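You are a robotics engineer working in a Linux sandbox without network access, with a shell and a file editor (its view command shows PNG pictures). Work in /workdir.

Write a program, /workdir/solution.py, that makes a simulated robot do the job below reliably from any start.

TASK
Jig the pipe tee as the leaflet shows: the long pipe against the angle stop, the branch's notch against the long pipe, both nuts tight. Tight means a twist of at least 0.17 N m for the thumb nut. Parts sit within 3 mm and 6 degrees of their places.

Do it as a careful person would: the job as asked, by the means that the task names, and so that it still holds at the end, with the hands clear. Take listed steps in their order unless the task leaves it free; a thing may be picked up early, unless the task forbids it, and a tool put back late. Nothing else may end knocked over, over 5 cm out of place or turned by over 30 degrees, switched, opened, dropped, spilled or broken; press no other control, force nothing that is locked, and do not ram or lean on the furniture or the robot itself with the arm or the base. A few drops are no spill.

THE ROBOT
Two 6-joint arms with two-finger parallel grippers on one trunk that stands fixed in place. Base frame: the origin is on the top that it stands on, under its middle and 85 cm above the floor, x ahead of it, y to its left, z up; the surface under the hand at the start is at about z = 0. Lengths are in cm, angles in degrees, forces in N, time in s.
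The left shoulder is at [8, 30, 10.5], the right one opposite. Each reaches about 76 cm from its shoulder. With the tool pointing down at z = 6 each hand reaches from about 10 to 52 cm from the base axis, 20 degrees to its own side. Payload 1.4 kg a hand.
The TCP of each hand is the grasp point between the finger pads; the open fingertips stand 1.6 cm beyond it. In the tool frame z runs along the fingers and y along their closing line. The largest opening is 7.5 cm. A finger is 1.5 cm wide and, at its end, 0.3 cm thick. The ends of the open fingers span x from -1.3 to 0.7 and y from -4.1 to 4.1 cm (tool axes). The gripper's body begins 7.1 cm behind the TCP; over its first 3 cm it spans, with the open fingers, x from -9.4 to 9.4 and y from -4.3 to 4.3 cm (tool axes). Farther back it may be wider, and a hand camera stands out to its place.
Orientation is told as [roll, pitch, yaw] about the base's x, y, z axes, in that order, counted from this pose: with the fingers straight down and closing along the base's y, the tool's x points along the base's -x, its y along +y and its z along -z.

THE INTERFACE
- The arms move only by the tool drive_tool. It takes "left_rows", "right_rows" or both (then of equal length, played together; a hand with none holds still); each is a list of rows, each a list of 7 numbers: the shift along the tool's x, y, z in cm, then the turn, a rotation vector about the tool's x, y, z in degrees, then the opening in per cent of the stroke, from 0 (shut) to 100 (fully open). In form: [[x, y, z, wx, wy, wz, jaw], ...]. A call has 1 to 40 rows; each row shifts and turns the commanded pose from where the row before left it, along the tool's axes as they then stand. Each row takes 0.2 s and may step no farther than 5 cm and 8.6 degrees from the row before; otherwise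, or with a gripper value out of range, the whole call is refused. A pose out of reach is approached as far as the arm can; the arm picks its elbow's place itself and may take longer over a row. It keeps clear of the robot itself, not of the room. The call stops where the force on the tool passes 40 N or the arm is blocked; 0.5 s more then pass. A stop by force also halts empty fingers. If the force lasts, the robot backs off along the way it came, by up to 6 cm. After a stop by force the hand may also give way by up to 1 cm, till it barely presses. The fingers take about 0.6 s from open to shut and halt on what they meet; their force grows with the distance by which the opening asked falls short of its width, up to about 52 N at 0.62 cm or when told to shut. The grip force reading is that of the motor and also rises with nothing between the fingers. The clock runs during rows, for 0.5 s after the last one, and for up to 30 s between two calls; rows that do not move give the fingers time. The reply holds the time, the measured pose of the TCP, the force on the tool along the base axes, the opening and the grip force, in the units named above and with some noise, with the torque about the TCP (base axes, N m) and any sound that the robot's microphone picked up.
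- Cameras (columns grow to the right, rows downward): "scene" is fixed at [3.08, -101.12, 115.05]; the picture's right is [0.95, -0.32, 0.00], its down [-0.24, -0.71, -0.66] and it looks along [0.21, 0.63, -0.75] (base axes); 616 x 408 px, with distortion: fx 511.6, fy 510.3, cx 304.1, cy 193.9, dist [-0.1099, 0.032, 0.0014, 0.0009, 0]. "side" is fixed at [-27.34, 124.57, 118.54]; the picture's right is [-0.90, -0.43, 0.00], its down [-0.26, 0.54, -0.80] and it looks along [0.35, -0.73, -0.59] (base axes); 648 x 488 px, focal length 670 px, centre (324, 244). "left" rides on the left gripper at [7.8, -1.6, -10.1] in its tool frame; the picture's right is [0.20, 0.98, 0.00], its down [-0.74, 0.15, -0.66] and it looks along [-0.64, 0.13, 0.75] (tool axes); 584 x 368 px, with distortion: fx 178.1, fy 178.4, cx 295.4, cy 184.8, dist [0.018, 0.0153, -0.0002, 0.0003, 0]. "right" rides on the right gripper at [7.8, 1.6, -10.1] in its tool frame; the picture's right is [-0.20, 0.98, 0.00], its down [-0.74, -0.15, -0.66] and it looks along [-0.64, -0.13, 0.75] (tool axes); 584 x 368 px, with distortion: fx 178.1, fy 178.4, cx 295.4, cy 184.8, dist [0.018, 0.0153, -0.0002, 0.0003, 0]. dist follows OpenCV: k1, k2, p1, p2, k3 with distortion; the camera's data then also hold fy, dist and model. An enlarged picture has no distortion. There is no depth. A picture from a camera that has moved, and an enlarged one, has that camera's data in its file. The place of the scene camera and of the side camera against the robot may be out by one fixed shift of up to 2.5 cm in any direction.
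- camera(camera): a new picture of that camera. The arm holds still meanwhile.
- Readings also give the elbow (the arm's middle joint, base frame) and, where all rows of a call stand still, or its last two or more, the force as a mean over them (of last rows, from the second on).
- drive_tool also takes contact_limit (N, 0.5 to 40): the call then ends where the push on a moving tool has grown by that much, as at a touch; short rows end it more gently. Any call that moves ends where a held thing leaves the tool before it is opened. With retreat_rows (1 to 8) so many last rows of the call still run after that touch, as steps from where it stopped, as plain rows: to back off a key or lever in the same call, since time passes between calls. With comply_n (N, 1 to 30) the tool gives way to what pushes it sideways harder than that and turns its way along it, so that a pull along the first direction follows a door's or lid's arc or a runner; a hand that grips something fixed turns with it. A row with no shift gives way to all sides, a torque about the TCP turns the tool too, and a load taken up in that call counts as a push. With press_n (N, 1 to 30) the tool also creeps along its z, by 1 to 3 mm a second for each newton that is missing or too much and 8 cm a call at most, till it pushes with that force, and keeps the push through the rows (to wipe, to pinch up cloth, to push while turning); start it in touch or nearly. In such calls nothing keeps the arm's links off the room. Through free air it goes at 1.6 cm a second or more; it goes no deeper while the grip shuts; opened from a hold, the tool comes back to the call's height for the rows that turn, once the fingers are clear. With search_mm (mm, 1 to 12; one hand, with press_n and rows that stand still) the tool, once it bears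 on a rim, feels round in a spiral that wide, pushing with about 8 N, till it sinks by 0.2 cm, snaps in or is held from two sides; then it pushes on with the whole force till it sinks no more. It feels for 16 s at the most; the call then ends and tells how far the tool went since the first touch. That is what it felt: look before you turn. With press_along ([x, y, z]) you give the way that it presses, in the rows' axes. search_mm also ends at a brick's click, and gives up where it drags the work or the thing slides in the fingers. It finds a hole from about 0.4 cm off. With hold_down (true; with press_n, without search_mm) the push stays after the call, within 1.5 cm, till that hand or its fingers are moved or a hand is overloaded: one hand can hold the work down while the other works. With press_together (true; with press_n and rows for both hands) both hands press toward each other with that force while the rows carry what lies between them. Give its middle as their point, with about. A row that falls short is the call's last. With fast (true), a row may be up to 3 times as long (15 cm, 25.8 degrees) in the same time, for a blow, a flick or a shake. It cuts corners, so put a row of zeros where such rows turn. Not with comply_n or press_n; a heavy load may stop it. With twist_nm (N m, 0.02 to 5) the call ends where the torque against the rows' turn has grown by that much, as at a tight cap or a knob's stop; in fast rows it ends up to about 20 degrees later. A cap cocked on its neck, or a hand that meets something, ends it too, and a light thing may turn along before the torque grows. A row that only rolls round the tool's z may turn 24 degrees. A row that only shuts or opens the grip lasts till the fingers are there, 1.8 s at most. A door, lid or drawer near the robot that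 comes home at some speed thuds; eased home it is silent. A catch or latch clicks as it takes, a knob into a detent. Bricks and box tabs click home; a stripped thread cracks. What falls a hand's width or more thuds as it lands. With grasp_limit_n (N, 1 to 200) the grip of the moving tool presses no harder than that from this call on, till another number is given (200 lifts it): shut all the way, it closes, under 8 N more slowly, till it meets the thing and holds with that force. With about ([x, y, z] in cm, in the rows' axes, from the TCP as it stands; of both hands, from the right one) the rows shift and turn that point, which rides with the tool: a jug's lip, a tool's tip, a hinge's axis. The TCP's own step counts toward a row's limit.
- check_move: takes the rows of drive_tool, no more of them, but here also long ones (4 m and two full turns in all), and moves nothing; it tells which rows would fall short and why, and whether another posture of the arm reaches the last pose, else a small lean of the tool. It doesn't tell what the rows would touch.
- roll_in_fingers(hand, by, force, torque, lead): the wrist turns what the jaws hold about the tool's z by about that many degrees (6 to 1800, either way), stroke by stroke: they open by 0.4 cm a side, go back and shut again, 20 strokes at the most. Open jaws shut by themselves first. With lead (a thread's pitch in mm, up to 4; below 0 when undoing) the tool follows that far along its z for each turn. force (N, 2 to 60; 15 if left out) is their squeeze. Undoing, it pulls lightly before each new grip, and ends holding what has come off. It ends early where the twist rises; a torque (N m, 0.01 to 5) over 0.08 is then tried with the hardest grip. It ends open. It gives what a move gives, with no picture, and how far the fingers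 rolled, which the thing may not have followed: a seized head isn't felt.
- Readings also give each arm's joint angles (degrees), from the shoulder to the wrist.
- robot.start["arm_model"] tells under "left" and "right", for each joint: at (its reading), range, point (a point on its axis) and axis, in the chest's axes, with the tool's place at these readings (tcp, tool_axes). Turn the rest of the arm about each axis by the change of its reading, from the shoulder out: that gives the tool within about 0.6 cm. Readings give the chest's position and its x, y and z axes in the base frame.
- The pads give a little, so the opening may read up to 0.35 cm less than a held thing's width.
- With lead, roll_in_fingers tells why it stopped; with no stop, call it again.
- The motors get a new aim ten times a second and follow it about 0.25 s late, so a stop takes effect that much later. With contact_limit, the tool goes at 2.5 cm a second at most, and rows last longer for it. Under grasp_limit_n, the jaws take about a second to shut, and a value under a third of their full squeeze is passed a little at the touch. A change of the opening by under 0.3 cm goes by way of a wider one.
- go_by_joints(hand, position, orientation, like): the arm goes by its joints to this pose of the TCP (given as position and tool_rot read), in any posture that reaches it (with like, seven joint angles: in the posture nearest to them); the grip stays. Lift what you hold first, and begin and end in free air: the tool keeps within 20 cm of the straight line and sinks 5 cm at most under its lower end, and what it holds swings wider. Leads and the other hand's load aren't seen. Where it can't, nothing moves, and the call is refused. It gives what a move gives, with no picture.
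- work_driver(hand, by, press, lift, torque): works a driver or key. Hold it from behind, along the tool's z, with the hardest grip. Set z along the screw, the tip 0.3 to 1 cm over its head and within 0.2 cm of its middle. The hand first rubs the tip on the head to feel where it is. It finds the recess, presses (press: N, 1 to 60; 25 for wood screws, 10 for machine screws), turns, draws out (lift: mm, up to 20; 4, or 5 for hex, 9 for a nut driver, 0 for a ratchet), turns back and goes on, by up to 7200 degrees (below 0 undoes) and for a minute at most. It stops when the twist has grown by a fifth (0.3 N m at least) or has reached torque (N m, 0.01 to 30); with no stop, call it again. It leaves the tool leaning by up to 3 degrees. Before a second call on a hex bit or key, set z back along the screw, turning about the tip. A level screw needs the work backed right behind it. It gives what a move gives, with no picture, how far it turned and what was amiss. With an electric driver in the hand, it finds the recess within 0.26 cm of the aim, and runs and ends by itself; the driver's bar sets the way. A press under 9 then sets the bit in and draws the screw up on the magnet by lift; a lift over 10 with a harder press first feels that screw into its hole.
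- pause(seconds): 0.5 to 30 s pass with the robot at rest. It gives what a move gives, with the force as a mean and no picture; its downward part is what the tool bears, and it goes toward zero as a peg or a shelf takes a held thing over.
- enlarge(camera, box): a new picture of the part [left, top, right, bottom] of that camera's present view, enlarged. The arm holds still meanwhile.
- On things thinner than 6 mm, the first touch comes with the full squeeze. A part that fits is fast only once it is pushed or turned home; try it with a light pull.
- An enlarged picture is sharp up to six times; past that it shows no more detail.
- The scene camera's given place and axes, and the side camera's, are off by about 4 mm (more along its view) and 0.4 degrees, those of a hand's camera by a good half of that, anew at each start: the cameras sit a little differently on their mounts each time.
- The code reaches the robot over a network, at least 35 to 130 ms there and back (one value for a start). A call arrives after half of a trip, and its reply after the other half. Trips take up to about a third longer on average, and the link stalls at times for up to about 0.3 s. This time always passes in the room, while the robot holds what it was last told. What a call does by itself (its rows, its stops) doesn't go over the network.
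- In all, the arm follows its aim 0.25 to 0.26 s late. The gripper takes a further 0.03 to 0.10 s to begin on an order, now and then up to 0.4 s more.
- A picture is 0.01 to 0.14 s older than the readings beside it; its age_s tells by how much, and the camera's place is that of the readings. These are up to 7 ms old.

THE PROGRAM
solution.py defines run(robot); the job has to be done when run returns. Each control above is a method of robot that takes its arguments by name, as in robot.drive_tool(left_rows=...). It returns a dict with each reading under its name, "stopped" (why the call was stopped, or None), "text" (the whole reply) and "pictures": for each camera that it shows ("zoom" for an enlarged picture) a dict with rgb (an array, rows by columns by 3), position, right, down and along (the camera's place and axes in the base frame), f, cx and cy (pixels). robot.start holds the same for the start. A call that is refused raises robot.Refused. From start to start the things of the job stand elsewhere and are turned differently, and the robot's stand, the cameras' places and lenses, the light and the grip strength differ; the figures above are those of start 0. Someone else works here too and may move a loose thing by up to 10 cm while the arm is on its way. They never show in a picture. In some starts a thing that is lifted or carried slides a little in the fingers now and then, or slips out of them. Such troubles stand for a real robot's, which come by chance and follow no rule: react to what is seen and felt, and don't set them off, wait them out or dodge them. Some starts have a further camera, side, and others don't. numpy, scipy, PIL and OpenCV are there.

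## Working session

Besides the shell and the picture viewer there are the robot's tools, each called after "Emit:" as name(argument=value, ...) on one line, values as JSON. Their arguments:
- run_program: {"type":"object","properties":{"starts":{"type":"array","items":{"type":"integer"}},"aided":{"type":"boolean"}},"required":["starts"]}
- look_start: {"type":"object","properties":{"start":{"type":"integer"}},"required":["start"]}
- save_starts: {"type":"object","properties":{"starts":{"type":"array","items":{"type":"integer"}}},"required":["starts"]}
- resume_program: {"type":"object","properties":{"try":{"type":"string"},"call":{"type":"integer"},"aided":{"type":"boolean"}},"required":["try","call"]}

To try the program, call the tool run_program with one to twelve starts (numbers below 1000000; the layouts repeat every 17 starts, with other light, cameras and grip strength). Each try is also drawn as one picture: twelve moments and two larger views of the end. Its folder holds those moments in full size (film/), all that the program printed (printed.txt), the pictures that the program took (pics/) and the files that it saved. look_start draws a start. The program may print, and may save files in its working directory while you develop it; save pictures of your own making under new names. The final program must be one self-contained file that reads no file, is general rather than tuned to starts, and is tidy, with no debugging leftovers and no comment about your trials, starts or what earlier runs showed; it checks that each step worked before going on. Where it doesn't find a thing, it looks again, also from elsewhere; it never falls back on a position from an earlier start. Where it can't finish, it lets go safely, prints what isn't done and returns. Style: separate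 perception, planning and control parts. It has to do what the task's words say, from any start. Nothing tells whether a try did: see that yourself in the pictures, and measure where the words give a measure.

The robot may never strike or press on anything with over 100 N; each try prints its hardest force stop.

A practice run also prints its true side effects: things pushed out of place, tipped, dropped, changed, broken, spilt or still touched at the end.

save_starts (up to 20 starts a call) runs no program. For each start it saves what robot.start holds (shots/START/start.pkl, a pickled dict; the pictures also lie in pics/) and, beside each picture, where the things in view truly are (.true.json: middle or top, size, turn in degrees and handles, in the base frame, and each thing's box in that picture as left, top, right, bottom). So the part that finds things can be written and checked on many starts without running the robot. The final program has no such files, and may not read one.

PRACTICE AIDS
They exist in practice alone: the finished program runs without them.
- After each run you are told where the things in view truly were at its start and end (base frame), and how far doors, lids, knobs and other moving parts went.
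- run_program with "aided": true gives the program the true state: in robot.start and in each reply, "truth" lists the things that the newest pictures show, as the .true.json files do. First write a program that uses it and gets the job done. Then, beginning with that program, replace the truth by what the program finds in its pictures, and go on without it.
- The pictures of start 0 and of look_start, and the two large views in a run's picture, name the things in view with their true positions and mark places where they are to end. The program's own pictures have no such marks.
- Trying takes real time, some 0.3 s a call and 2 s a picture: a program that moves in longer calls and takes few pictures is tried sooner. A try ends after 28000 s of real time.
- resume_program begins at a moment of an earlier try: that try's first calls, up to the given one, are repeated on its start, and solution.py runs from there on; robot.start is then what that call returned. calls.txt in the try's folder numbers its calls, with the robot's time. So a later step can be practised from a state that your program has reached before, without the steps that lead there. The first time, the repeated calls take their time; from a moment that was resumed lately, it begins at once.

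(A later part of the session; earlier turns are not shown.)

```bash
cd /workdir; cat src/k_job.py; cat solution.py dev/hooks.py dev/x.py dev/lg
```

```text
# ============================================================================
# The job
# ============================================================================

class Job:
    def __init__(self, robot):
        self.link = Link(robot)
        self.arms = [Arm(self.link, hand) for hand in HANDS]
        self.arms[0].partner, self.arms[1].partner = self.arms[::-1]
        self.scene = Scene(shift(200, 0, PLATE_HEIGHT))

    @property
    def workers(self):
        """The arms that have been calibrated."""
        return [arm for arm in self.arms if len(arm.calibration.sightings) >= 4]

    def look_out(self, arm, heading):
        """A wide view from high up; the heading counts in degrees towards the arm's own side."""
        arm.visit(self.scene, tucked(arm, np.sign(arm.kinematics.base[1]) * heading * DEG))
        return arm.look()

    def find_fixture(self):
        """Look round until two views agree on the plate's place."""
        seen = []
        for arm, heading in itertools.product(self.arms, (-15, -45, 15, 45)):
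            plate = find_plate(self.look_out(arm, heading), arm.tool)
            if plate is not None:
                for other in seen:
                    other = min(other @ HALF_TURNS, key=lambda pose: gap(pose, plate)[1])
                    distance, angle = gap(plate, other)
                    if distance < 3.5 and angle < 10:
                        self.scene = Scene(nudge(plate, difference(other, plate) / 2))
                        return
                seen.append(plate)
        raise Trouble("the fixture plate is not to be seen")

    def calibrate(self, arm):
        """Learn an arm's errors from its pictures of the plate; gives these."""
        targets = apply(self.scene.plate, lattice(np.linspace(-11, 11, 4), np.linspace(-16, 16, 6), [0]))
        views = []
        for seed in range(3):
            for view in arm.tour(self.scene, targets, 6 - len(views), seed, (15, 20)):
                views += filter(None, [arm.sight_plate(self.scene, view)])
        return views

    def survey(self, centre, count, reach=16.0, seed=0):
        """Views of the table around a point, by the arm that is nearest."""
        arm = min(self.workers, key=lambda arm: norm(arm.calibration.base - centre))
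        steps = np.linspace(-reach, reach, 7)
        return list(arm.tour(self.scene, centre * [1, 1, 0] + lattice(steps, steps, [2.5]), count, seed))

    def missing(self, kind):
        return sum(step.kind is kind for step in STEPS) - sum(part.kind is kind for part in self.scene.parts)

    def detect(self, views, low, high):
        """Add the missing parts that the views show within the bounds; gives the places of doubtful ones."""
        kinds = [kind for kind in KINDS if self.missing(kind)]
        hull = Hull(views, low, high, {kind.colour for kind in kinds}, self.scene.slabs())
        doubtful = []
        for kind in kinds:
            parts, places = find_parts(views, hull, kind, self.missing(kind), self.scene)
            self.scene.parts += parts
            doubtful += places if self.missing(kind) else []
        note("parts", [(part.kind.name[:4], part.middle.round(1)) for part in self.scene.parts])
        return doubtful

    def search(self, places):
        """Look closely around these places, and then all over the work area, until no part is missing."""
        corners = np.concatenate([slab.corners for slab in self.scene.slabs()])
        low, high = corners.min(0), corners.max(0)
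        patches = lattice([low[0] + 1, high[0] - 4], np.linspace(low[1], high[1], 5), [0])
        places = list(places) + sorted(patches, key=lambda patch: norm(patch - places[0]) if places else 0)
        for seed in range(14):
            if not places or not any(map(self.missing, KINDS)):
                break
            centre = places.pop(0)
            views = self.survey(centre, 4, 12.0, seed + 1)
            doubtful = self.detect(views, centre - 19, centre + 19) if views else []
            places[:0] = [place for place in doubtful[:1] if norm((place - centre)[:2]) > 8]

    def take_stock(self):
        """Calibrate the arms that can work at the plate, and find the boards and the parts."""
        scene, views = self.scene, []
        for arm in self.arms[::-1] if self.arms[0].parked else self.arms:
            if norm(arm.kinematics.base - scene.plate[:3, 3]) < 62:
                close = self.calibrate(arm)
                scene.plate = orient_plate(close, scene.plate) if not views else scene.plate
                views += close + [self.look_out(arm, heading) for heading in (-50, 0, 50)]
        if not self.workers:
            raise Trouble("the fixture plate is not seen clearly enough")
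        middle = scene.plate[:3, 3]
        scene.boards = find_boards(views, middle - (30, 60, 0), middle + (30, 60, 0))
        for board in sorted(scene.boards, key=lambda board: board[1, 3]):
            views += self.survey(board[:3, 3], 4)
        corners = np.concatenate([slab.corners for slab in scene.slabs()])
        low, high = corners.min(0) - 12, corners.max(0) + 12
        scene.boards = find_boards(views, low, high)
        self.search(self.detect(views, low, high))

    def advance(self, step):
        """Make one carry towards a step."""
        holder = next((arm for arm in self.arms if arm.held), None)
        parts = [holder.held] if holder else [part for part in self.scene.parts if part.kind is step.kind and not part.step]
        if not parts:
            self.search([])
            raise Trouble(f"no {step.kind.name} is to be found")
        if step.kind.is_pipe and not holder:
            arm = min(self.workers, key=lambda arm: norm(arm.calibration.base - parts[0].middle))
            Handling(arm, self.scene, parts[0]).study()
        plans = [(*plan_carry(self.workers, self.scene, part, step), part) for part in parts]
        cost, stances, part = min(plans, key=lambda plan: plan[0])
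        if not stances:
            raise Trouble(f"the hands cannot get the {step.kind.name} to its place")
        handling = Handling(stances[0].arm, self.scene, part)
        if not holder:
            handling.take(stances[0])
        handling.put(stances[1], step)

    def back_off(self):
        """Draw the working hand back from whatever it touches."""
        for arm in self.arms:
            if not arm.parked:
                if not arm.held and arm.jaw == 0:
                    arm.open(arm.reading("opening") + 1.0)
                arm.line(arm.forward(raised(arm, arm.tool, 3.5)), 0.6)

    def carry_out(self, step):
        for _ in range(10):
            note("step", step.name)
            try:
                self.advance(step)
            except Trouble as trouble:
                note("trouble", trouble)
                self.back_off()
                if isinstance(trouble, Lost):
                    self.scene.parts.remove(trouble.part)
                    self.search([trouble.part.middle])
            if any(part.step is step for part in self.scene.parts):
                return
        raise Trouble(f"{step.name} could not be set")
import sys; sys.path[:0]=['/workdir/dev']
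from hooks import *
import json
def run(robot):
    S=load();L=install(S,robot);log=L['log'];cfg=json.load(open('/workdir/dev/cfg.json'))
    try:
        if robot.start['time_s']>0.5:
            job,L['start']=load_state(S,robot);L['job']=job
        else:
            job=L['job']=S.Job(robot);L['start']=dict(robot.start)
            job.find_fixture();job.take_stock();save_state(S,job,L,'stock')
        if cfg.get('script'): exec(open(cfg['script']).read(),dict(S.__dict__,job=job,L=L,log=log,robot=robot,save=lambda t:save_state(S,job,L,t)))
        else:
          for step in S.STEPS[:cfg['until']]:
            if not any(p.step is step for p in job.scene.parts):
                job.carry_out(step);save_state(S,job,L,step.name)
    except Exception: log(traceback.format_exc());print(traceback.format_exc()[-300:])
    pickle.dump(dict(notes=L['notes'],calls=L['calls'],plate=job.scene.plate),open('out.pkl','wb'));print('real',time.time()-L['t0'],'cpu',time.process_time())
"""development wrapper: logs calls, saves views"""
import json,os,sys,time,pickle,traceback,importlib.util,glob
import numpy as np, cv2
cv2.setNumThreads(1)
np.set_printoptions(precision=2,suppress=True,linewidth=170)
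def load():
    import types
    src=''.join(open(f).read() for f in sorted(glob.glob('/workdir/src/[a-z]_*.py')))
    m=types.ModuleType('_all');m.__file__='_src.py';m.note=lambda *a:None;open('_src.py','w').write(src);sys.modules['_all']=m;exec(compile(src,'_src.py','exec'),m.__dict__);return m
def pack(v):
    return dict(rgb=cv2.imencode('.png',v.raw)[1],focal=v.focal,centre=v.centre,pose=v.pose,riders=[s.corners for s in v.riders],valid=np.packbits(v.valid>.5),size=v.size)
def install(S,robot):
    L=dict(notes=[],calls=[],f=open('log.txt','w'),t0=time.time(),n=0)
    def log(*a): print(f"[{L['n']} {L.get('t',0):.0f}s {time.time()-L['t0']:.0f}r]",*a,file=L['f'],flush=True)
    L['log']=log
    L['y0']={0:-9,1:6,2:1,3:-9,4:-9,5:21,6:-4,7:11,8:-9,9:1,10:31,11:-9,12:-9,13:1,14:6,15:-9,16:41}[int(os.getcwd().split('start')[-1])%17] if 'start' in os.getcwd() else None
    call0=S.Link.call
    def call(self,control,**k):
        r=call0(self,control,**k);L['n']+=1;L['t']=self.readings['time_s']
        if 'time_s' in r: L['lastmove']=L['n']
        if r.get('stopped') and 'as much as was asked' not in r['stopped']: log('   stopped:',control,r['stopped'][:230])
        if r.get('truth'): L['truth']=r['truth']
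        if control=='drive_tool' and not r.get('stopped') and ('out of reach' in r['text'] or 'sound' in r['text']): log('   text:',r['text'][:300].replace('\n',' | '))
        L['calls'].append((control,k,{a:b for a,b in r.items() if a!='pictures'}))
        return r
    S.Link.call=call
    init0=S.View.__init__
    def init(self,picture,*a,**k):
        init0(self,picture,*a,**k);self.call=L['n']
    S.View.__init__=init
    def note(what,*a):
        if what=='plate':
            arm,view,fit=a;plate=L['job'].scene.plate;t=arm.tool;d=S.difference(plate@S.inverse(fit.pose)@t,t)
            log('plate',arm.hand,'sup %.2f n %d'%(fit.support,fit.count),d[:3],d[3:]/S.DEG)
            L['notes'].append(('plate',meta(view),fit.pose,fit.support))
        elif what=='part':
            label,kind,view,pose,fit=a;d=S.difference(fit.pose,pose)
            log(label,kind,'sup %.2f n %d'%(fit.support,fit.count),fit.pose[:3,3],'d',d[:3],d[3:]/S.DEG)
            truth_line(kind,fit.pose)
            L['notes'].append(('part',meta(view),fit.pose,fit.support,kind.name,label,pose))
        elif what=='study':
            kind,views,pose,fit,fits=a
            log('study',kind,'sup %.2f n %d'%(fit.support,fit.count),fit.pose[:3,3],'axis',fit.pose[:3,2],'x',fit.pose[:3,0],np.array(sorted([f.support for f in fits])[::-3][:6]))
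            truth_line(kind,fit.pose);L['notes'].append(('study',meta(views[0]),[meta(v) for v in views],kind.name,pose,fit.pose,L['job'].scene.plate))
        elif what=='trouble':
            log(what,*a);L['troubles']=L.get('troubles',0)+1
            if L['troubles']>json.load(open('/workdir/dev/cfg.json')).get('troubles',3): raise RuntimeError('too many troubles')
        elif what=='fixed': L['notes'].append(('fixed',meta(a[1])))
        else: log(what,*a)
    def truth_line(kind,pose):
        tr=[t for t in L.get('truth',[]) if t['name'].endswith(kind.name)];y0=L.get('y0')
        if tr and y0 is not None:
            m=S.apply(S.shift(32.5,y0,3)@S.inverse(L['job'].scene.plate)@pose,kind.middle);t=min(tr,key=lambda t:S.norm(m-t['centre']))
            L['f'].write('        err %s true %s yaw %s tilt %s\n'%(m-t['centre'],np.array(t['centre'])-[32.5,y0,3],t['yaw'],t['tilt']))
    def meta(v): return dict(call=v.call,pose=v.pose,riders=[s.corners for s in v.riders])
    L['meta']=meta
    S.note=note
    return L

def save_state(S,job,L,tag):
    class P(pickle.Pickler):
        def persistent_id(s,o):
            if isinstance(o,(S.Kind,S.Step)): return o.name
    d=dict(start={k:v for k,v in L['start'].items() if k!='truth'},scene=job.scene,arms=[{k:v for k,v in a.__dict__.items() if k not in('link','partner','view')} for a in job.arms],
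           extra={k:v for k,v in job.__dict__.items() if k not in('link','arms','scene')})
    P(open(f"state_{job.link.readings['time_s']:.2f}.pkl",'wb')).dump(d);L['log']('STATE',tag,'resume at',L.get('lastmove'))
def load_state(S,robot,path=None):
    class U(pickle.Unpickler):
        def persistent_load(s,n): return [o for o in S.KINDS+S.STEPS if o.name==n][0]
    f=path or sorted(glob.glob(f"/workdir/runs/*_start{os.getcwd().split('start')[-1]}/state_{robot.start['time_s']:.2f}.pkl"))[-1]
    d=U(open(f,'rb')).load()
    class R: start=d['start']
    job=S.Job(R);job.link.robot=robot;job.link.readings.update(robot.start);job.scene=d['scene'];job.__dict__.update(d['extra'])
    for a,x in zip(job.arms,d['arms']): a.__dict__.update(x)
    return job,d['start']
sc=job.scene
for kind in (LONG_PIPE,BRANCH):
    for p in [p for p in sc.parts if p.kind is kind]:
        arm=min(job.workers,key=lambda a:norm(a.calibration.base-p.middle));p0=p.pose
        try: Handling(arm,sc,p).study()
        except Trouble as e: log('study failed',e)
        p.pose=p0
for step in STEPS[:6]:
    job.carry_out(step);save(step.name)
#!/bin/bash
# lg RUN [pattern to drop]
f=/workdir/runs/$1/log.txt
if grep -q "STATE stock" $f; then grep -A100000 "STATE stock" $f; else cat $f; fi | grep -v "${2:-alight\|guess}" | sed 's/np.float64//g; s/  */ /g; s/\[ /[/g; s/ [0-9]*r\]/]/' | cut -c1-${W:-170}
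```

```bash
cd /workdir; for s in 40 42 46 48; do echo == $s; W=190 dev/lg 016_start$s "alight\|guess\|plate \|hover\| sup \|feel\|stopped" | head -24 | grep -A1 "study" ; grep -A1 "\] study" runs/016_start$s/log.txt | cut -c1-200; done; cat dev/det.py
```

```text
== 40
[71 167s 394r] study long pipe sup 0.59 n 272 [ 23.36 -28.96   2.94] axis [ 0.99 -0.11 -0.  ] x [ 0. -0.  1.] [0.59 0.38]
        err [ 0.25 -0.07 -0.36] true [ -6.3 -26.3   0.3] yaw -94.0 tilt 90
[75 176s 404r] study branch pipe sup 0.67 n 298 [ 28.29 -38.85   3.52] axis [ 0.99 -0.11  0.  ] x [0.   0.04 1.  ] [0.67 0.67 0.67 0.51 0.49 0.42]
        err [0.19 0.   0.22] true [ -1.  -36.1   0.3] yaw -94.0 tilt 90
== 42
[83 200s 404r] study long pipe sup 0.67 n 267 [ 32.29 -34.52   3.38] axis [-1.  0.  0.] x [ 0. -0.  1.] [0.67 0.36]
        err [ 0.1  -0.17  0.08] true [  1.5 -24.7   0.3] yaw -88.0 tilt 90
[87 207s 412r] study branch pipe sup 0.68 n 304 [ 38.22 -43.97   3.49] axis [ 1. -0. -0.] x [0.   0.06 1.  ] [0.68 0.68 0.68 0.53 0.52 0.47]
        err [ 0.11 -0.15  0.19] true [  7.7 -34.    0.3] yaw -88.0 tilt 90
== 46
[87 213s 431r] study long pipe sup 0.62 n 331 [ 31.02 -33.82   3.44] axis [ 0.97 -0.25  0.  ] x [-0.  0.  1.] [0.62 0.51]
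        err [ 0.08 -0.02  0.14] true [ -2.2 -25.7   0.3] yaw -106.0 tilt 90
[91 223s 441r] study branch pipe sup 0.69 n 289 [ 34.36 -44.49   3.48] axis [ 0.97 -0.24 -0.  ] x [0.02 0.06 1.  ] [0.69 0.69 0.6  0.6  0.59 0.52]
        err [-0.07 -0.1   0.18] true [  0.9 -36.4   0.3] yaw -106.0 tilt 90
== 48
[73 168s 415r] study long pipe sup 0.65 n 303 [ 28.35 -18.76   2.96] axis [ 1.   -0.02 -0.  ] x [ 0. -0.  1.] [0.65 0.39]
        err [ 0.09 -0.01 -0.34] true [ -3.3 -25.    0.3] yaw -90.0 tilt 90
[77 177s 425r] study branch pipe sup 0.53 n 232 [ 34.08 -28.23   2.91] axis [ 1.   -0.02 -0.01] x [0.01 0.07 1.  ] [0.53 0.52 0.52 0.45 0.43 0.42]
        err [-0.02  0.06 -0.39] true [  2.6 -34.5   0.3] yaw -90.0 tilt 90
from lib import *
import _all
COUNTS=[(k,sum(s.kind is k for s in STEPS)) for k in (STOP,VEE,PIN,CLAMP,NUT,LONG_PIPE,BRANCH)]
NAMES={'branch pipe':'notched branch pipe'}
def load_run(s):
    d=run_dir(s);o=pickle.load(open(d+'/out.pkl','rb'));vs=[]
    for n in o['notes']:
        if n[0]=='plate' and n[3]>.6:
            v=view_of(d,n[1],o['calls']);vs.append(v.placed(o['plate']@inverse(n[2])@v.pose))
    plate=orient_plate(vs,o['plate'])
    vs+=[view_of(d,m,o['calls']) for m in sum(o['survey'],[])+o.get('over',[])]
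    sc=Scene(plate);sc.boards=o['boards'];return o,sc,vs
def truth_of(n):
    th={}
    for c in ('scene','side','left','right'):
        for t in json.load(open(f'/workdir/shots/{n%17}/pics/000_{c}.true.json'))['things']: th[(t['name'],str(t.get('centre')))]=t
    return list(th.values())
Y0={0:-9,1:6,2:1,3:-9,4:-9,5:21,6:-4,7:11,8:-9,9:1,10:31,11:-9,12:-9,13:1,14:6,15:-9,16:41}
def report(s,sc):
    T=shift(32.5,Y0[s%17],3)@inverse(sc.plate);tr=truth_of(s);out=[]
    for p in sc.parts:
        m=apply(T,p.middle);c=[t for t in tr if t['name']==NAMES.get(p.kind.name,p.kind.name)]
        t=min(c,key=lambda t:norm(m-t['centre']));e=m-t['centre']
        out.append(f"{p.kind.name.split()[0]}{'!!' if norm(e)>1 else ''}({e[0]:.1f} {e[1]:.1f} {e[2]:.1f})")
    return f'{len(sc.parts)} '+' '.join(out)
if __name__=='__main__':
  verbose='-v' in sys.argv
  for s in [int(a) for a in sys.argv[1:] if a[0]!='-']:
    o,sc,vs=load_run(s);t0=time.time()
    if verbose:_all.note=lambda *a:print('  ',*a)
    pts=np.concatenate([b.corners for b in sc.slabs()]);lo,hi=pts.min(0)-12,pts.max(0)+12
    sc.boards=find_boards(vs,lo,hi);t1=time.time()
    H=Hull(vs,lo,hi,{k.colour for k in KINDS},sc.slabs());t2=time.time()
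    for k,n in COUNTS: sc.parts+=find_parts(vs,H,k,n,sc)[0]
    print(s,report(s,sc),[b[2,3].round(2) for b in sc.boards],'t %.1f %.1f %.1f'%(t1-t0,t2-t1,time.time()-t2))
    ims=[cv2.resize(draw(v,[(p.kind.shape,p.pose) for p in sc.parts]+[(BOARD,b,(255,0,255)) for b in sc.boards],1),(584,368)) for v in [view_of(run_dir(s),m,o['calls']) for m in sum(o['survey'],[])]]
    mont(ims,3)
```

```bash
cd /workdir; for s in 40 42 46 48; do echo == $s; W=170 dev/lg 016_start$s "alight\|guess\|plate \|hover\| sup \|err\|at grasp\|width" | grep -A1000 "step the vee block at" | head -50; done
```

```text
== 40
[149 283s] step the vee block at the stop
[149 283s] route vee block 10.273805816811821 [('left', (0.1)), ('left', (0.0)), ('left', (2.1)), ('left', (4.0))]
[149 283s] route vee block 10.273471310165238 [('left', (0.1)), ('left', (0.0)), ('left', (2.1)), ('left', (4.0))]
[149 283s] route vee block 12.301057097560323 [('left', (2.3)), ('left', (0.9)), ('right', (0.8)), ('right', (4.4))]
[158 305s] feel -0.03 [0. 0.3 1.3] False
[174 327s] feel 0.39 [0.5 -0.3 0.6] True
[175 328s] feel 0.35 [0.7 -0.3 0.7] True
[179 331s] put [-0. 0.06 -0.03 -0.19 -0.36 0.36]
[179 331s] step the vee block at the stop
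[179 331s] route vee block inf []
[179 331s] route vee block 7.15013336306277 [('left', (2.1)), ('left', (4.0))]
[179 331s] route vee block inf []
[187 359s] feel 0.12 [-1.2 0.6 0.7] False
[196 369s] feel 1.33 [-0.6 0.4 -1.5] True
[197 371s] feel 0.35 [-1.3 1.6 -0.2] True
[198 372s] feel 0.36 [-2.1 0.6 -0.4] True
[198 372s] lowered 0.019208689638128718
[202 375s] put [0.66 0.07 -0.11 -0.36 -0.4 -1.04]
[202 375s] trouble the vee block at the stop does not sit right
[203 378s] step the vee block at the stop
[203 378s] route vee block 10.295590895657373 [('left', (0.1)), ('left', (0.0)), ('left', (2.1)), ('left', (4.0))]
[203 378s] route vee block 8.876159773342447 [('left', (3.8)), ('left', (4.0))]
[203 378s] route vee block 12.605382317989433 [('left', (2.3)), ('left', (1.2)), ('right', (0.8)), ('right', (4.4))]
[212 393s] feel 0.09 [0.4 -0.5 0.8] False
[225 406s] feel 1.33 [0.6 0.2 -1.8] True
[226 408s] feel 0.35 [-0.9 -1. 2.1] True
[227 409s] feel 0.37 [0.4 -0.5 0.5] True
[227 409s] lowered 0.06665871302066861
[231 412s] put [0.56 0.08 -0.1 -0.46 -0.39 -0.68]
[231 412s] trouble the vee block at the stop does not sit right
[232 414s] step the vee block at the stop
[232 414s] route vee block 10.306930096173971 [('left', (0.1)), ('left', (0.0)), ('left', (2.1)), ('left', (4.0))]
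[232 414s] route vee block 8.940579308066058 [('left', (3.9)), ('left', (4.0))]
[232 414s] route vee block 12.598588402764742 [('left', (2.3)), ('left', (1.2)), ('right', (0.8)), ('right', (4.4))]
[240 429s] trouble drive_tool was refused: row 2 steps farther than a row can; nothing moved
[241 431s] step the vee block at the stop
[241 431s] route vee block 10.306930096173971 [('left', (0.1)), ('left', (0.0)), ('left', (2.1)), ('left', (4.0))]
[241 431s] route vee block 14.100650206006115 [('left', (2.8)), ('left', (0.1)), ('left', (2.1)), ('left', (4.0))]
[241 431s] route vee block 12.301057097560323 [('left', (2.3)), ('left', (0.9)), ('right', (0.8)), ('right', (4.4))]
[248 449s] feel -0.03 [0.8 -0.1 1. ] False
[262 468s] feel 0.32 [-0.1 0.3 1. ] True
[263 469s] feel 0.31 [-0.2 0.4 -0.5] True
[267 472s] put [0. 0.03 0.06 0.09 -0.26 0.64]
[267 472s] step the vee block at the stop
[267 472s] route vee block 7.150133363028656 [('left', (2.1)), ('left', (4.0))]
[267 472s] route vee block inf []
[267 472s] route vee block inf []
[276 501s] feel -0.10 [0.7 -1. 0.6] False
[299 534s] feel 0.77 [0.4 0.3 -1.9] True
[300 535s] feel 0.76 [-0.4 0.8 -1. ] True
== 42
[177 369s] step the vee block at the stop
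[177 369s] route vee block 9.327084712935624 [('left', (0.0)), ('left', (0.0)), ('right', (1.0)), ('right', (3.3))]
[177 369s] route vee block 10.988554138570597 [('left', (0.1)), ('left', (2.2)), ('right', (1.4)), ('right', (3.3))]
[177 369s] route vee block 5.294152359308496 [('left', (1.0)), ('left', (3.3))]
[185 387s] feel 0.07 [-0.5 0.2 0.7] False
[202 412s] feel 0.36 [-1.8 -0.6 -1. ] True
[203 413s] feel 0.34 [-0.9 0.5 0.2] True
[203 413s] lowered 0.004820065407219687
[207 416s] put [0.07 0.05 -0.05 -0.53 -0.33 -0.1 ]
[207 416s] STATE the vee block at the stop resume at 206
[207 416s] step the vee block behind the studs
[207 416s] route vee block 5.861873659038707 [('left', (0.0)), ('left', (0.0)), ('right', (0.0)), ('right', (0.8))]
[207 416s] route vee block 8.777597893224172 [('left', (0.1)), ('left', (2.2)), ('right', (0.8)), ('right', (2.3))]
[213 429s] feel 0.03 [-0.3 -0.6 0.3] False
[223 443s] feel 0.38 [0.4 -0.2 2.3] True
[224 445s] feel 0.37 [-1. 1.8 0.6] True
[228 448s] put [0.11 -0. -0.09 -0.2 -0.96 -0.43]
[228 448s] step the vee block behind the studs
[228 448s] route vee block 1.8195656840662182 [('right', (0.0)), ('right', (0.8))]
[228 448s] route vee block 14.90018147224067 [('left', (0.1)), ('left', (1.3)), ('right', (1.9)), ('right', (2.1)), ('right', (0.8)), ('right', (2.3))]
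[238 474s] feel 0.00 [0.3 0.5 1.1] False
[247 486s] feel 0.36 [0.8 0.4 0.8] True
[248 487s] feel 0.35 [2.2 -0.2 3. ] True
[248 487s] lowered -0.01376799662228878
[252 490s] put [0.06 -0.09 -0.14 0.55 -0.57 0.28]
[252 490s] STATE the vee block behind the studs resume at 251
[252 490s] step the branch's vee block
[252 490s] route vee block 11.181521160855675 [('left', (0.1)), ('left', (2.2)), ('right', (1.4)), ('right', (1.0)), ('right', (0.0)), ('right', (0.1))]
[264 515s] feel -0.01 [-0.2 -0.5 0.1] False
[268 519s] path -0.3293010063007853 [34.94 36.08 5.13] [22.56 -9.3 11.96]
[273 532s] text: time_s: 532.4 | left_position: [23.92, -9.46, 11.54] | left_tool_rot: [-9.2, 74.3, 177.2] | left_contact_force: [-0.2, -0.5, -2.0] | left_moment: [0.0, 0
[276 535s] text: time_s: 535.2 | left_position: [23.97, -9.33, 11.26] | left_tool_rot: [-10.8, 74.3, 175.7] | left_contact_force: [-0.7, -0.3, -1.4] | left_moment: [0.03,
[276 535s] feel 1.27 [-0.7 -0.3 -1.4] False
[276 535s] trouble the vee block met something on its way down
[277 537s] step the branch's vee block
[277 537s] route vee block 11.04807576370062 [('left', (0.0)), ('left', (2.2)), ('right', (1.4)), ('right', (1.0)), ('right', (0.0)), ('right', (0.1))]
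[285 549s] text: time_s: 548.9 | left_position: [23.89, -9.44, 11.45] | left_tool_rot: [-10.8, 74.2, 175.7] | left_contact_force: [-1.0, 0.8, -0.7] | left_moment: [0.03, 
[285 549s] feel 1.47 [-1. 0.8 -0.7] False
[285 549s] trouble the vee block met something on its way down
[286 551s] step the branch's vee block
[286 551s] route vee block 11.044879736134568 [('left', (0.0)), ('left', (2.2)), ('right', (1.4)), ('right', (1.0)), ('right', (0.0)), ('right', (0.1))]
[292 562s] text: time_s: 561.7 | left_position: [23.87, -9.45, 11.56] | left_tool_rot: [-10.9, 74.2, 175.5] | left_contact_force: [0.3, 0.9, -1.3] | left_moment: [0.0, 0.
[294 563s] text: time_s: 562.7 | left_position: [23.87, -9.45, 11.55] | left_tool_rot: [-10.9, 74.2, 175.5] | left_contact_force: [-0.1, 0.2, -1.7] | left_moment: [-0.01,
[294 563s] feel 1.56 [-0.1 0.2 -1.7] False
[294 563s] trouble the vee block met something on its way down
[295 564s] step the branch's vee block
[295 564s] route vee block 11.042924670344823 [('left', (0.0)), ('left', (2.2)), ('right', (1.4)), ('right', (1.0)), ('right', (0.0)), ('right', (0.1))]
[303 577s] text: time_s: 577.2 | left_position: [23.85, -9.5, 11.53] | left_tool_rot: [-11.6, 74.1, 174.8] | left_contact_force: [-0.3, 0.6, -1.6] | left_moment: [0.02, -
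[303 577s] feel 1.51 [-0.3 0.6 -1.6] False
[303 577s] trouble the vee block met something on its way down
== 46
[218 436s] step the vee block at the stop
[218 436s] route vee block 8.163048399372638 [('right', (3.6)), ('right', (3.6))]
[218 436s] route vee block 6.8263655639054 [('left', (2.3)), ('left', (3.6))]
[218 436s] route vee block 6.105998695914331 [('left', (1.6)), ('left', (3.6))]
[226 452s] feel 0.03 [0.1 -0.5 -0.3] False
[231 458s] stopped: drive_tool stopped in row 7 (left hand): the held thing left the tool; the commanded pose is now the measured one
[232 460s] trouble a vee block is not where it was
[245 488s] parts [('vee ', array([28.3, 27.7, 2.9])), ('vee ', array([34.2, 27.4, 3. ])), ('lock', array([34.3, 4.6, 4.3])), ('lock', array([39.2, 4.8, 4.4])), ('brid', a
[256 518s] parts [('vee ', array([28.3, 27.7, 2.9])), ('vee ', array([34.2, 27.4, 3. ])), ('lock', array([34.3, 4.6, 4.3])), ('lock', array([39.2, 4.8, 4.4])), ('brid', a
[256 518s] step the vee block at the stop
[256 518s] route vee block 8.163048399372638 [('right', (3.6)), ('right', (3.6))]
[256 518s] route vee block 6.8263655639054 [('left', (2.3)), ('left', (3.6))]
[256 518s] route vee block 11.483054923488046 [('right', (0.2)), ('right', (2.7)), ('right', (0.8)), ('right', (3.8))]
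[262 540s] feel 0.14 [0.2 -0.6 -0.8] False
[273 556s] feel 1.56 [-0.2 0.4 0.4] True
[274 557s] feel 1.55 [-0.9 -2.1 2.7] True
[274 557s] lowered 1.225034902803781
[275 574s] search ['the left tool went since the first touch: [-0.08, 0.0, -0.05]']
[275 574s] searched 1.1489150626332822
[275 574s] trouble the vee block does not go home
[276 576s] step the vee block at the stop
[276 576s] route vee block 10.945044561949054 [('left', (0.0)), ('left', (1.9)), ('left', (1.5)), ('left', (3.6))]
[283 584s] feel 0.41 [0.6 1. -0.4] True
[284 585s] feel 0.39 [-1.5 1.2 -1.3] True
[288 589s] put [-0.05 0.08 -0.08 -0.22 -0.41 -0.51]
[288 589s] step the vee block at the stop
[288 589s] route vee block 7.259296370498076 [('left', (2.7)), ('left', (3.6))]
[288 589s] route vee block 6.075351984859324 [('left', (1.5)), ('left', (3.6))]
[288 589s] route vee block 10.859365390629847 [('right', (0.2)), ('right', (2.1)), ('right', (0.8)), ('right', (3.8))]
[297 605s] feel -0.19 [-0.2 -1.7 0.7] False
[309 620s] feel 1.54 [-1.8 -0.3 4.2] True
[310 621s] feel 1.54 [-2.8 1.6 2.7] True
[310 621s] lowered 1.2560939710911185
[311 638s] search ['the left tool went since the first touch: [-0.08, 0.01, -0.03]']
[311 638s] searched 1.2240661556730927
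[311 638s] trouble the vee block does not go home
[312 640s] step the vee block at the stop
[312 640s] route vee block 10.999538104841191 [('left', (0.0)), ('left', (1.9)), ('left', (1.5)), ('left', (3.6))]
[322 654s] feel 0.35 [0.1 0.6 -0.5] True
[323 654s] feel 0.34 [0.6 -0.6 0.9] True
[327 658s] put [-0.18 0.19 -0.03 -0.05 -0.37 -0.45]
[327 658s] step the vee block at the stop
[327 658s] route vee block 7.24082002418419 [('left', (2.7)), ('left', (3.6))]
[327 658s] route vee block 6.043280987289457 [('left', (1.5)), ('left', (3.6))]
[327 658s] route vee block 10.859365390629847 [('right', (0.2)), ('right', (2.1)), ('right', (0.8)), ('right', (3.8))]
[335 674s] trouble a vee block is not where it was
[335 674s] Traceback (most recent call last):
 File "_src.py", line 2120, in carry_out
 self.advance(step)
 ~~~~~~~~~~~~^^^^^^
== 48
[149 283s] step the vee block at the stop
[149 283s] route vee block inf []
[149 283s] route vee block inf []
[149 283s] route vee block inf []
[149 283s] trouble the hands cannot get the vee block to its place
[150 312s] step the vee block at the stop
[150 312s] route vee block inf []
[150 312s] route vee block inf []
[150 312s] route vee block inf []
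[150 312s] trouble the hands cannot get the vee block to its place
[151 339s] step the vee block at the stop
[151 339s] route vee block inf []
[151 339s] route vee block inf []
[151 339s] route vee block inf []
[151 339s] trouble the hands cannot get the vee block to its place
[152 366s] step the vee block at the stop
[152 366s] route vee block inf []
[152 366s] route vee block inf []
[152 366s] route vee block inf []
[152 366s] trouble the hands cannot get the vee block to its place
[153 396s] step the vee block at the stop
[153 396s] route vee block inf []
[153 396s] route vee block inf []
[153 396s] route vee block inf []
[153 396s] trouble the hands cannot get the vee block to its place
[153 396s] Traceback (most recent call last):
 File "_src.py", line 2120, in carry_out
 self.advance(step)
 ~~~~~~~~~~~~^^^^^^
 File "_src.py", line 2102, in advance
 raise Trouble(f"the hands cannot get the {step.kind.name} to its place")
_all.Trouble: the hands cannot get the vee block to its place

During handling of the above exception, another exception occurred:

Traceback (most recent call last):
 File "solution.py", line 12, in run
 if cfg.get('script'): exec(open(cfg['script']).read(),dict(S.__dict__,job=job,L=L,log=log,robot=robot,save=lambda t:save_state(S,job,L,t)))
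 ~~~~^^^^^^^^^^^^^^^^^^^^^^^^^^^^^^^^^^^^^^^^^^^^^^^^^^^^^^^^^^^^^^^^^^^^^^^^^^^^^^^^^^^^^^^^^^^^^^^^^^^^^^^^^^^^^^^^^
 File "<string>", line 9, in <module>
 File "_src.py", line 2122, in carry_out
 note("trouble", trouble)
 ~~~~^^^^^^^^^^^^^^^^^^^^
 File "/workdir/dev/hooks.py", line 47, in note
 if L['troubles']>json.load(open('/workdir/dev/cfg.json')).get('troubles',3): raise RuntimeError('too many troubles')
 ^^^^^^^^^^^^^^^^^^^^^^^^^^^^^^^^^^^^^^^
RuntimeError: too many troubles
```

```bash
cd /workdir; cat dev/show.py dev/lib.py; W=170 dev/lg 016_start40 "alight\|guess" | sed -n '/^\[179 /,/^\[203 /p'
```

```text
"""show.py RUN call call ... : pictures with the fits drawn"""
from lib import *
def show(d,calls,sc=1.0,cols=3,raw=False):
    d=d if '/' in d else '/workdir/runs/'+d
    o=pickle.load(open(d+'/out.pkl','rb'));ims=[];K={k.name:k for k in KINDS}
    for c in calls:
        ns=[n for n in o['notes'] if n[1]['call']==c]
        if not ns: p=pic_of(d,c,o['calls']);im=cv2.resize(p['rgb'][...,::-1],None,fx=sc,fy=sc)
        else:
            v=view_of(d,ns[-1][1],o['calls']);items=[]
            if not raw:
              for n in ns:
                T=v.pose@inverse(n[1]['pose'])
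                items.append((PLATE,T@n[2],(255,0,255)) if n[0]=='plate' else (K[n[4]].shape,T@n[2]))
            im=draw(v,items,sc)
        cv2.putText(im,str(c),(5,20),0,.7,(0,255,255),2);ims.append(cv2.resize(im,(int(584*sc),int(368*sc))))
    mont(ims,cols)
if __name__=='__main__':
    a=[x for x in sys.argv[2:] if x[0]!='-'];show(sys.argv[1],list(map(int,a)),1.0 if len(a)>4 else 1.4,3 if len(a)>4 else 2,'-r' in sys.argv)
import sys,glob,pickle,json,time
sys.path[:0]=['/workdir/dev']
_src=''.join(open(f).read() for f in sorted(glob.glob('/workdir/src/[a-z]_*.py')))
open('/workdir/dev/_all.py','w').write(_src+'\ndef note(*a): pass\n')
from _all import *
np.set_printoptions(precision=2,suppress=True,linewidth=170)
def draw(view,items,sc=1.5,solids=(),img=None):
    im=cv2.resize((view.rgb[...,::-1]*255).astype(np.uint8),None,fx=sc,fy=sc,interpolation=cv2.INTER_CUBIC) if img is None else img
    for it in items:
        shape,pose=it[:2];col=it[2] if len(it)>2 else (0,255,0)
        eye=apply(inverse(pose),view.eye);p=shape.samples(eye)[0];k=view.in_sight(apply(pose,p))
        for s in shape.screens: k[k]=~s.blocks(eye,p[k])
        for u in view.project(apply(pose,p[k]))[0]: cv2.circle(im,tuple(np.round(((u+.5)*sc-.5)*16).astype(int)),14,col,-1,cv2.LINE_AA,4)
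    for s in solids:
        u,d=view.project(s.corners)
        if d.min()>.5: cv2.polylines(im,[cv2.convexHull(np.round(((u+.5)*sc-.5)*16).astype(np.int32))],True,(255,0,255),1,cv2.LINE_AA,4)
    return im
def mont(ims,cols,out='/workdir/dev/a.png'):
    H=max(i.shape[0] for i in ims);W=max(i.shape[1] for i in ims);t=[]
    for i in ims: c=np.zeros((H,W,3),np.uint8);c[:i.shape[0],:i.shape[1]]=i;t.append(c)
    while len(t)%cols:t.append(t[0]*0)
    cv2.imwrite(out,np.vstack([np.hstack(t[i:i+cols]) for i in range(0,len(t),cols)]))
def loadpic(path):
    d=json.load(open(path[:-4]+'.json'));d['rgb']=cv2.imread(path)[...,::-1].copy();return d
import os
def run_dir(s): return sorted(glob.glob(f'/workdir/runs/*_start{s}'))[-1]
def pic_of(d,call,calls):
    """picture taken by the call-th call (1-based)"""
    n=sum(1 for c in calls[:call] if c[0] in('camera','enlarge'))
    fs=sorted(f for f in glob.glob(d+'/pics/*.png') if not os.path.basename(f).startswith('000'))
    return loadpic(fs[n-1])
def view_of(d,meta,calls): return View(pic_of(d,meta['call'],calls),meta['pose'],[Solid(c).at(meta['pose']) for c in meta['riders']])
[179 331s] plate left sup 0.60 n 285 [-0.08 -0.04 -0.24] [-0.39 -0.12 -0.33]
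[179 331s] 0.74 vee block sup 0.74 n 254 [23.98 5.59 4.23] d [-0.13 -0.04 0.03] [0.19 0.36 -0.35]
 err [0.26 -0.02 0.01] true [-6.8 8.2 2.1] yaw -41.0 tilt 0
[179 331s] put [-0. 0.06 -0.03 -0.19 -0.36 0.36]
[179 331s] step the vee block at the stop
[179 331s] route vee block inf []
[179 331s] route vee block 7.15013336306277 [('left', (2.1)), ('left', (4.0))]
[179 331s] route vee block inf []
[182 352s] 0.70 vee block sup 0.70 n 224 [24.23 5.44 4.04] d [0.24 -0.15 -0.19] [0.35 -1.24 0.39]
 err [0.49 -0.16 -0.17] true [-6.8 8.2 2.1] yaw -41.0 tilt 0
[184 354s] 0.66 vee block sup 0.66 n 221 [24.28 5.51 4.06] d [0.07 0.07 0.02] [-0.09 -0.46 1.59]
 err [0.55 -0.09 -0.16] true [-6.8 8.2 2.1] yaw -41.0 tilt 0
[187 359s] feel 0.12 [-1.2 0.6 0.7] False
[187 359s] at grasp [-0.06 0.05 -0.12 -0.04 0.01 -0.1 ]
[189 361s] width 2.76 2.8
[191 363s] 0.68 vee block sup 0.69 n 133 [23.96 5.91 6.5 ] d [-0.03 0.03 0.05] [-0.01 0.85 -0.77]
 err [0.24 -0.11 -0.12] true [-6.8 8.6 4.5] yaw -40.0 tilt 1
[193 366s] plate left sup 0.76 n 183 [-0.28 0.01 0.15] [0.03 -0.17 -0.13]
[193 366s] 0.71 vee block sup 0.72 n 136 [35.13 4.5 6.96] d [-0.15 0. 0.01] [-0.03 1.25 0.24]
 err [-0.04 -0.04 -0.06] true [4.7 7.5 4.9] yaw 0.0 tilt 0
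[193 366s] hover [0.37 0.04 -2.26 0.45 -1.6 0.17]
[195 368s] plate left sup 0.79 n 154 [-0.03 0.04 0.04] [-0.05 -0.21 -0.09]
[195 368s] 0.70 vee block sup 0.71 n 134 [35.52 4.6 4.68] d [-0. 0.01 0.03] [-0.16 -0.03 -0.03]
 err [-0.08 -0.03 -0.13] true [5.1 7.6 2.7] yaw 0.0 tilt 2
[195 368s] hover [-0.02 -0.06 0.02 0.67 0.04 -0.29]
[196 369s] feel 1.33 [-0.6 0.4 -1.5] True
[197 371s] feel 0.35 [-1.3 1.6 -0.2] True
[198 372s] feel 0.36 [-2.1 0.6 -0.4] True
[198 372s] lowered 0.019208689638128718
[202 375s] plate left sup 0.76 n 170 [-0.02 -0.04 -0.06] [0.05 -0.04 -0.17]
[202 375s] 0.51 vee block sup 0.54 n 176 [34.84 4.47 3.11] d [-0.71 -0.17 0.09] [0.36 0.4 0.93]
 err [-0.65 -0.1 0.1 ] true [5. 7.5 0.9] yaw 0.0 tilt 0
[202 375s] put [0.66 0.07 -0.11 -0.36 -0.4 -1.04]
[202 375s] trouble the vee block at the stop does not sit right
[203 378s] step the vee block at the stop
```

```bash
cd /workdir; W=170 dev/lg 016_start46 "alight\|guess" | sed -n '/^\[218 /,/^\[276 /p'
```

```text
[218 436s] plate left sup 0.79 n 174 [0.01 -0. -0.03] [0.09 -0.06 0.08]
[218 436s] 0.67 locking pin sup 0.68 n 117 [34.25 4.63 1.52] d [0.01 0.13 -0.02] [0.52 0.36 -0. ]
 err [0. 0.06 -0.08] true [2.5 12.5 1.4] yaw -56.0 tilt 0
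[218 436s] put [0.02 -0.09 0.08 -0.52 -0.36 -0.14]
[218 436s] STATE the second locking pin resume at 217
[218 436s] step the vee block at the stop
[218 436s] route vee block 8.163048399372638 [('right', (3.6)), ('right', (3.6))]
[218 436s] route vee block 6.8263655639054 [('left', (2.3)), ('left', (3.6))]
[218 436s] route vee block 6.105998695914331 [('left', (1.6)), ('left', (3.6))]
[221 445s] 0.78 vee block sup 0.78 n 226 [19.8 10.47 1.32] d [-0.2 -0.11 0.16] [-0.5 0.33 0.28]
 err [-0.14 -0.15 0.1 ] true [-11.6 19.1 -0.9] yaw 158.0 tilt 0
[224 449s] 0.69 vee block sup 0.69 n 223 [19.77 10.46 1.26] d [-0.04 -0.02 -0.06] [0.31 0.11 0.23]
 err [-0.18 -0.17 0.04] true [-11.6 19.1 -0.9] yaw 158.0 tilt 0
[226 452s] feel 0.03 [0.1 -0.5 -0.3] False
[226 452s] at grasp [-0.07 -0.02 -0.03 0.18 0.05 -0.3 ]
[228 454s] width 2.75 2.8
[230 456s] 0.70 vee block sup 0.74 n 129 [19.66 10.53 3.9 ] d [0.17 -0.13 -0.06] [-0.14 0.2 0.46]
 err [-0.07 -0.19 -0.02] true [-11.8 19.2 1.8] yaw 159.0 tilt 1
[231 458s] stopped: drive_tool stopped in row 7 (left hand): the held thing left the tool; the commanded pose is now the measured one
[232 460s] trouble a vee block is not where it was
[245 488s] parts [('vee ', array([28.3, 27.7, 2.9])), ('vee ', array([34.2, 27.4, 3. ])), ('lock', array([34.3, 4.6, 4.3])), ('lock', array([39.2, 4.8, 4.4])), ('brid', a
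[256 518s] parts [('vee ', array([28.3, 27.7, 2.9])), ('vee ', array([34.2, 27.4, 3. ])), ('lock', array([34.3, 4.6, 4.3])), ('lock', array([39.2, 4.8, 4.4])), ('brid', a
[256 518s] step the vee block at the stop
[256 518s] route vee block 8.163048399372638 [('right', (3.6)), ('right', (3.6))]
[256 518s] route vee block 6.8263655639054 [('left', (2.3)), ('left', (3.6))]
[256 518s] route vee block 11.483054923488046 [('right', (0.2)), ('right', (2.7)), ('right', (0.8)), ('right', (3.8))]
[259 536s] 0.55 vee block sup 0.59 n 170 [34.08 27.41 1.9 ] d [-0.17 -0.01 -0.17] [-0.26 -0.02 1.02]
 err [-0.37 -0.13 -0.21] true [3.5 35.5 0. ] yaw -94.0 tilt 0
[261 538s] 0.49 vee block sup 0.57 n 166 [34.08 27.31 1.9 ] d [0.01 -0.11 -0. ] [-0.23 0.27 -0.26]
 err [-0.36 -0.23 -0.21] true [3.5 35.5 0. ] yaw -94.0 tilt 0
[262 540s] feel 0.14 [0.2 -0.6 -0.8] False
[262 540s] at grasp [0.05 0. -0.14 0.07 0.48 0.12]
[264 542s] width 2.75 2.8
[266 543s] 0.64 vee block sup 0.69 n 128 [34.07 27.46 4.61] d [-0.04 0.14 0.05] [0.4 -0.04 0.11]
 err [-0.38 -0.09 -0.1 ] true [3.5 35.5 2.6] yaw -94.0 tilt 0
[268 549s] plate left sup 0.70 n 188 [-0.12 0.07 -0.01] [0.14 -0.16 -0.37]
[268 549s] 0.60 vee block sup 0.63 n 132 [36.04 -0.2 6.43] d [-0.36 -0.05 -0.07] [-0.6 3.65 0.3 ]
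 err [-0.22 -0. -0.18] true [4.4 7.7 4.5] yaw -1.0 tilt 1
[268 549s] hover [0.91 -0.16 -1.73 0.17 -5.23 0.51]
[272 554s] plate left sup 0.70 n 161 [0.04 0.04 0.1 ] [-0.14 -0.22 0.07]
[272 554s] 0.60 vee block sup 0.64 n 130 [36.91 -0.35 4.87] d [-0.07 0. 0.01] [0.1 0.46 0. ]
 err [-0.34 0.02 -0.15] true [5.3 7.5 2.9] yaw 0.0 tilt 4
[272 554s] hover [0.04 -0.02 -0.17 0.16 -0.11 -0.3 ]
[273 556s] feel 1.56 [-0.2 0.4 0.4] True
[274 557s] feel 1.55 [-0.9 -2.1 2.7] True
[274 557s] lowered 1.225034902803781
[275 574s] search ['the left tool went since the first touch: [-0.08, 0.0, -0.05]']
[275 574s] searched 1.1489150626332822
[275 574s] trouble the vee block does not go home
[276 576s] step the vee block at the stop
```

```bash
cd /workdir; python dev/show.py 016_start40 182 195 202 231; cp dev/a.png dev/b.png; python dev/show.py 016_start46 259 266 268 272
```

```text
(no output)
```

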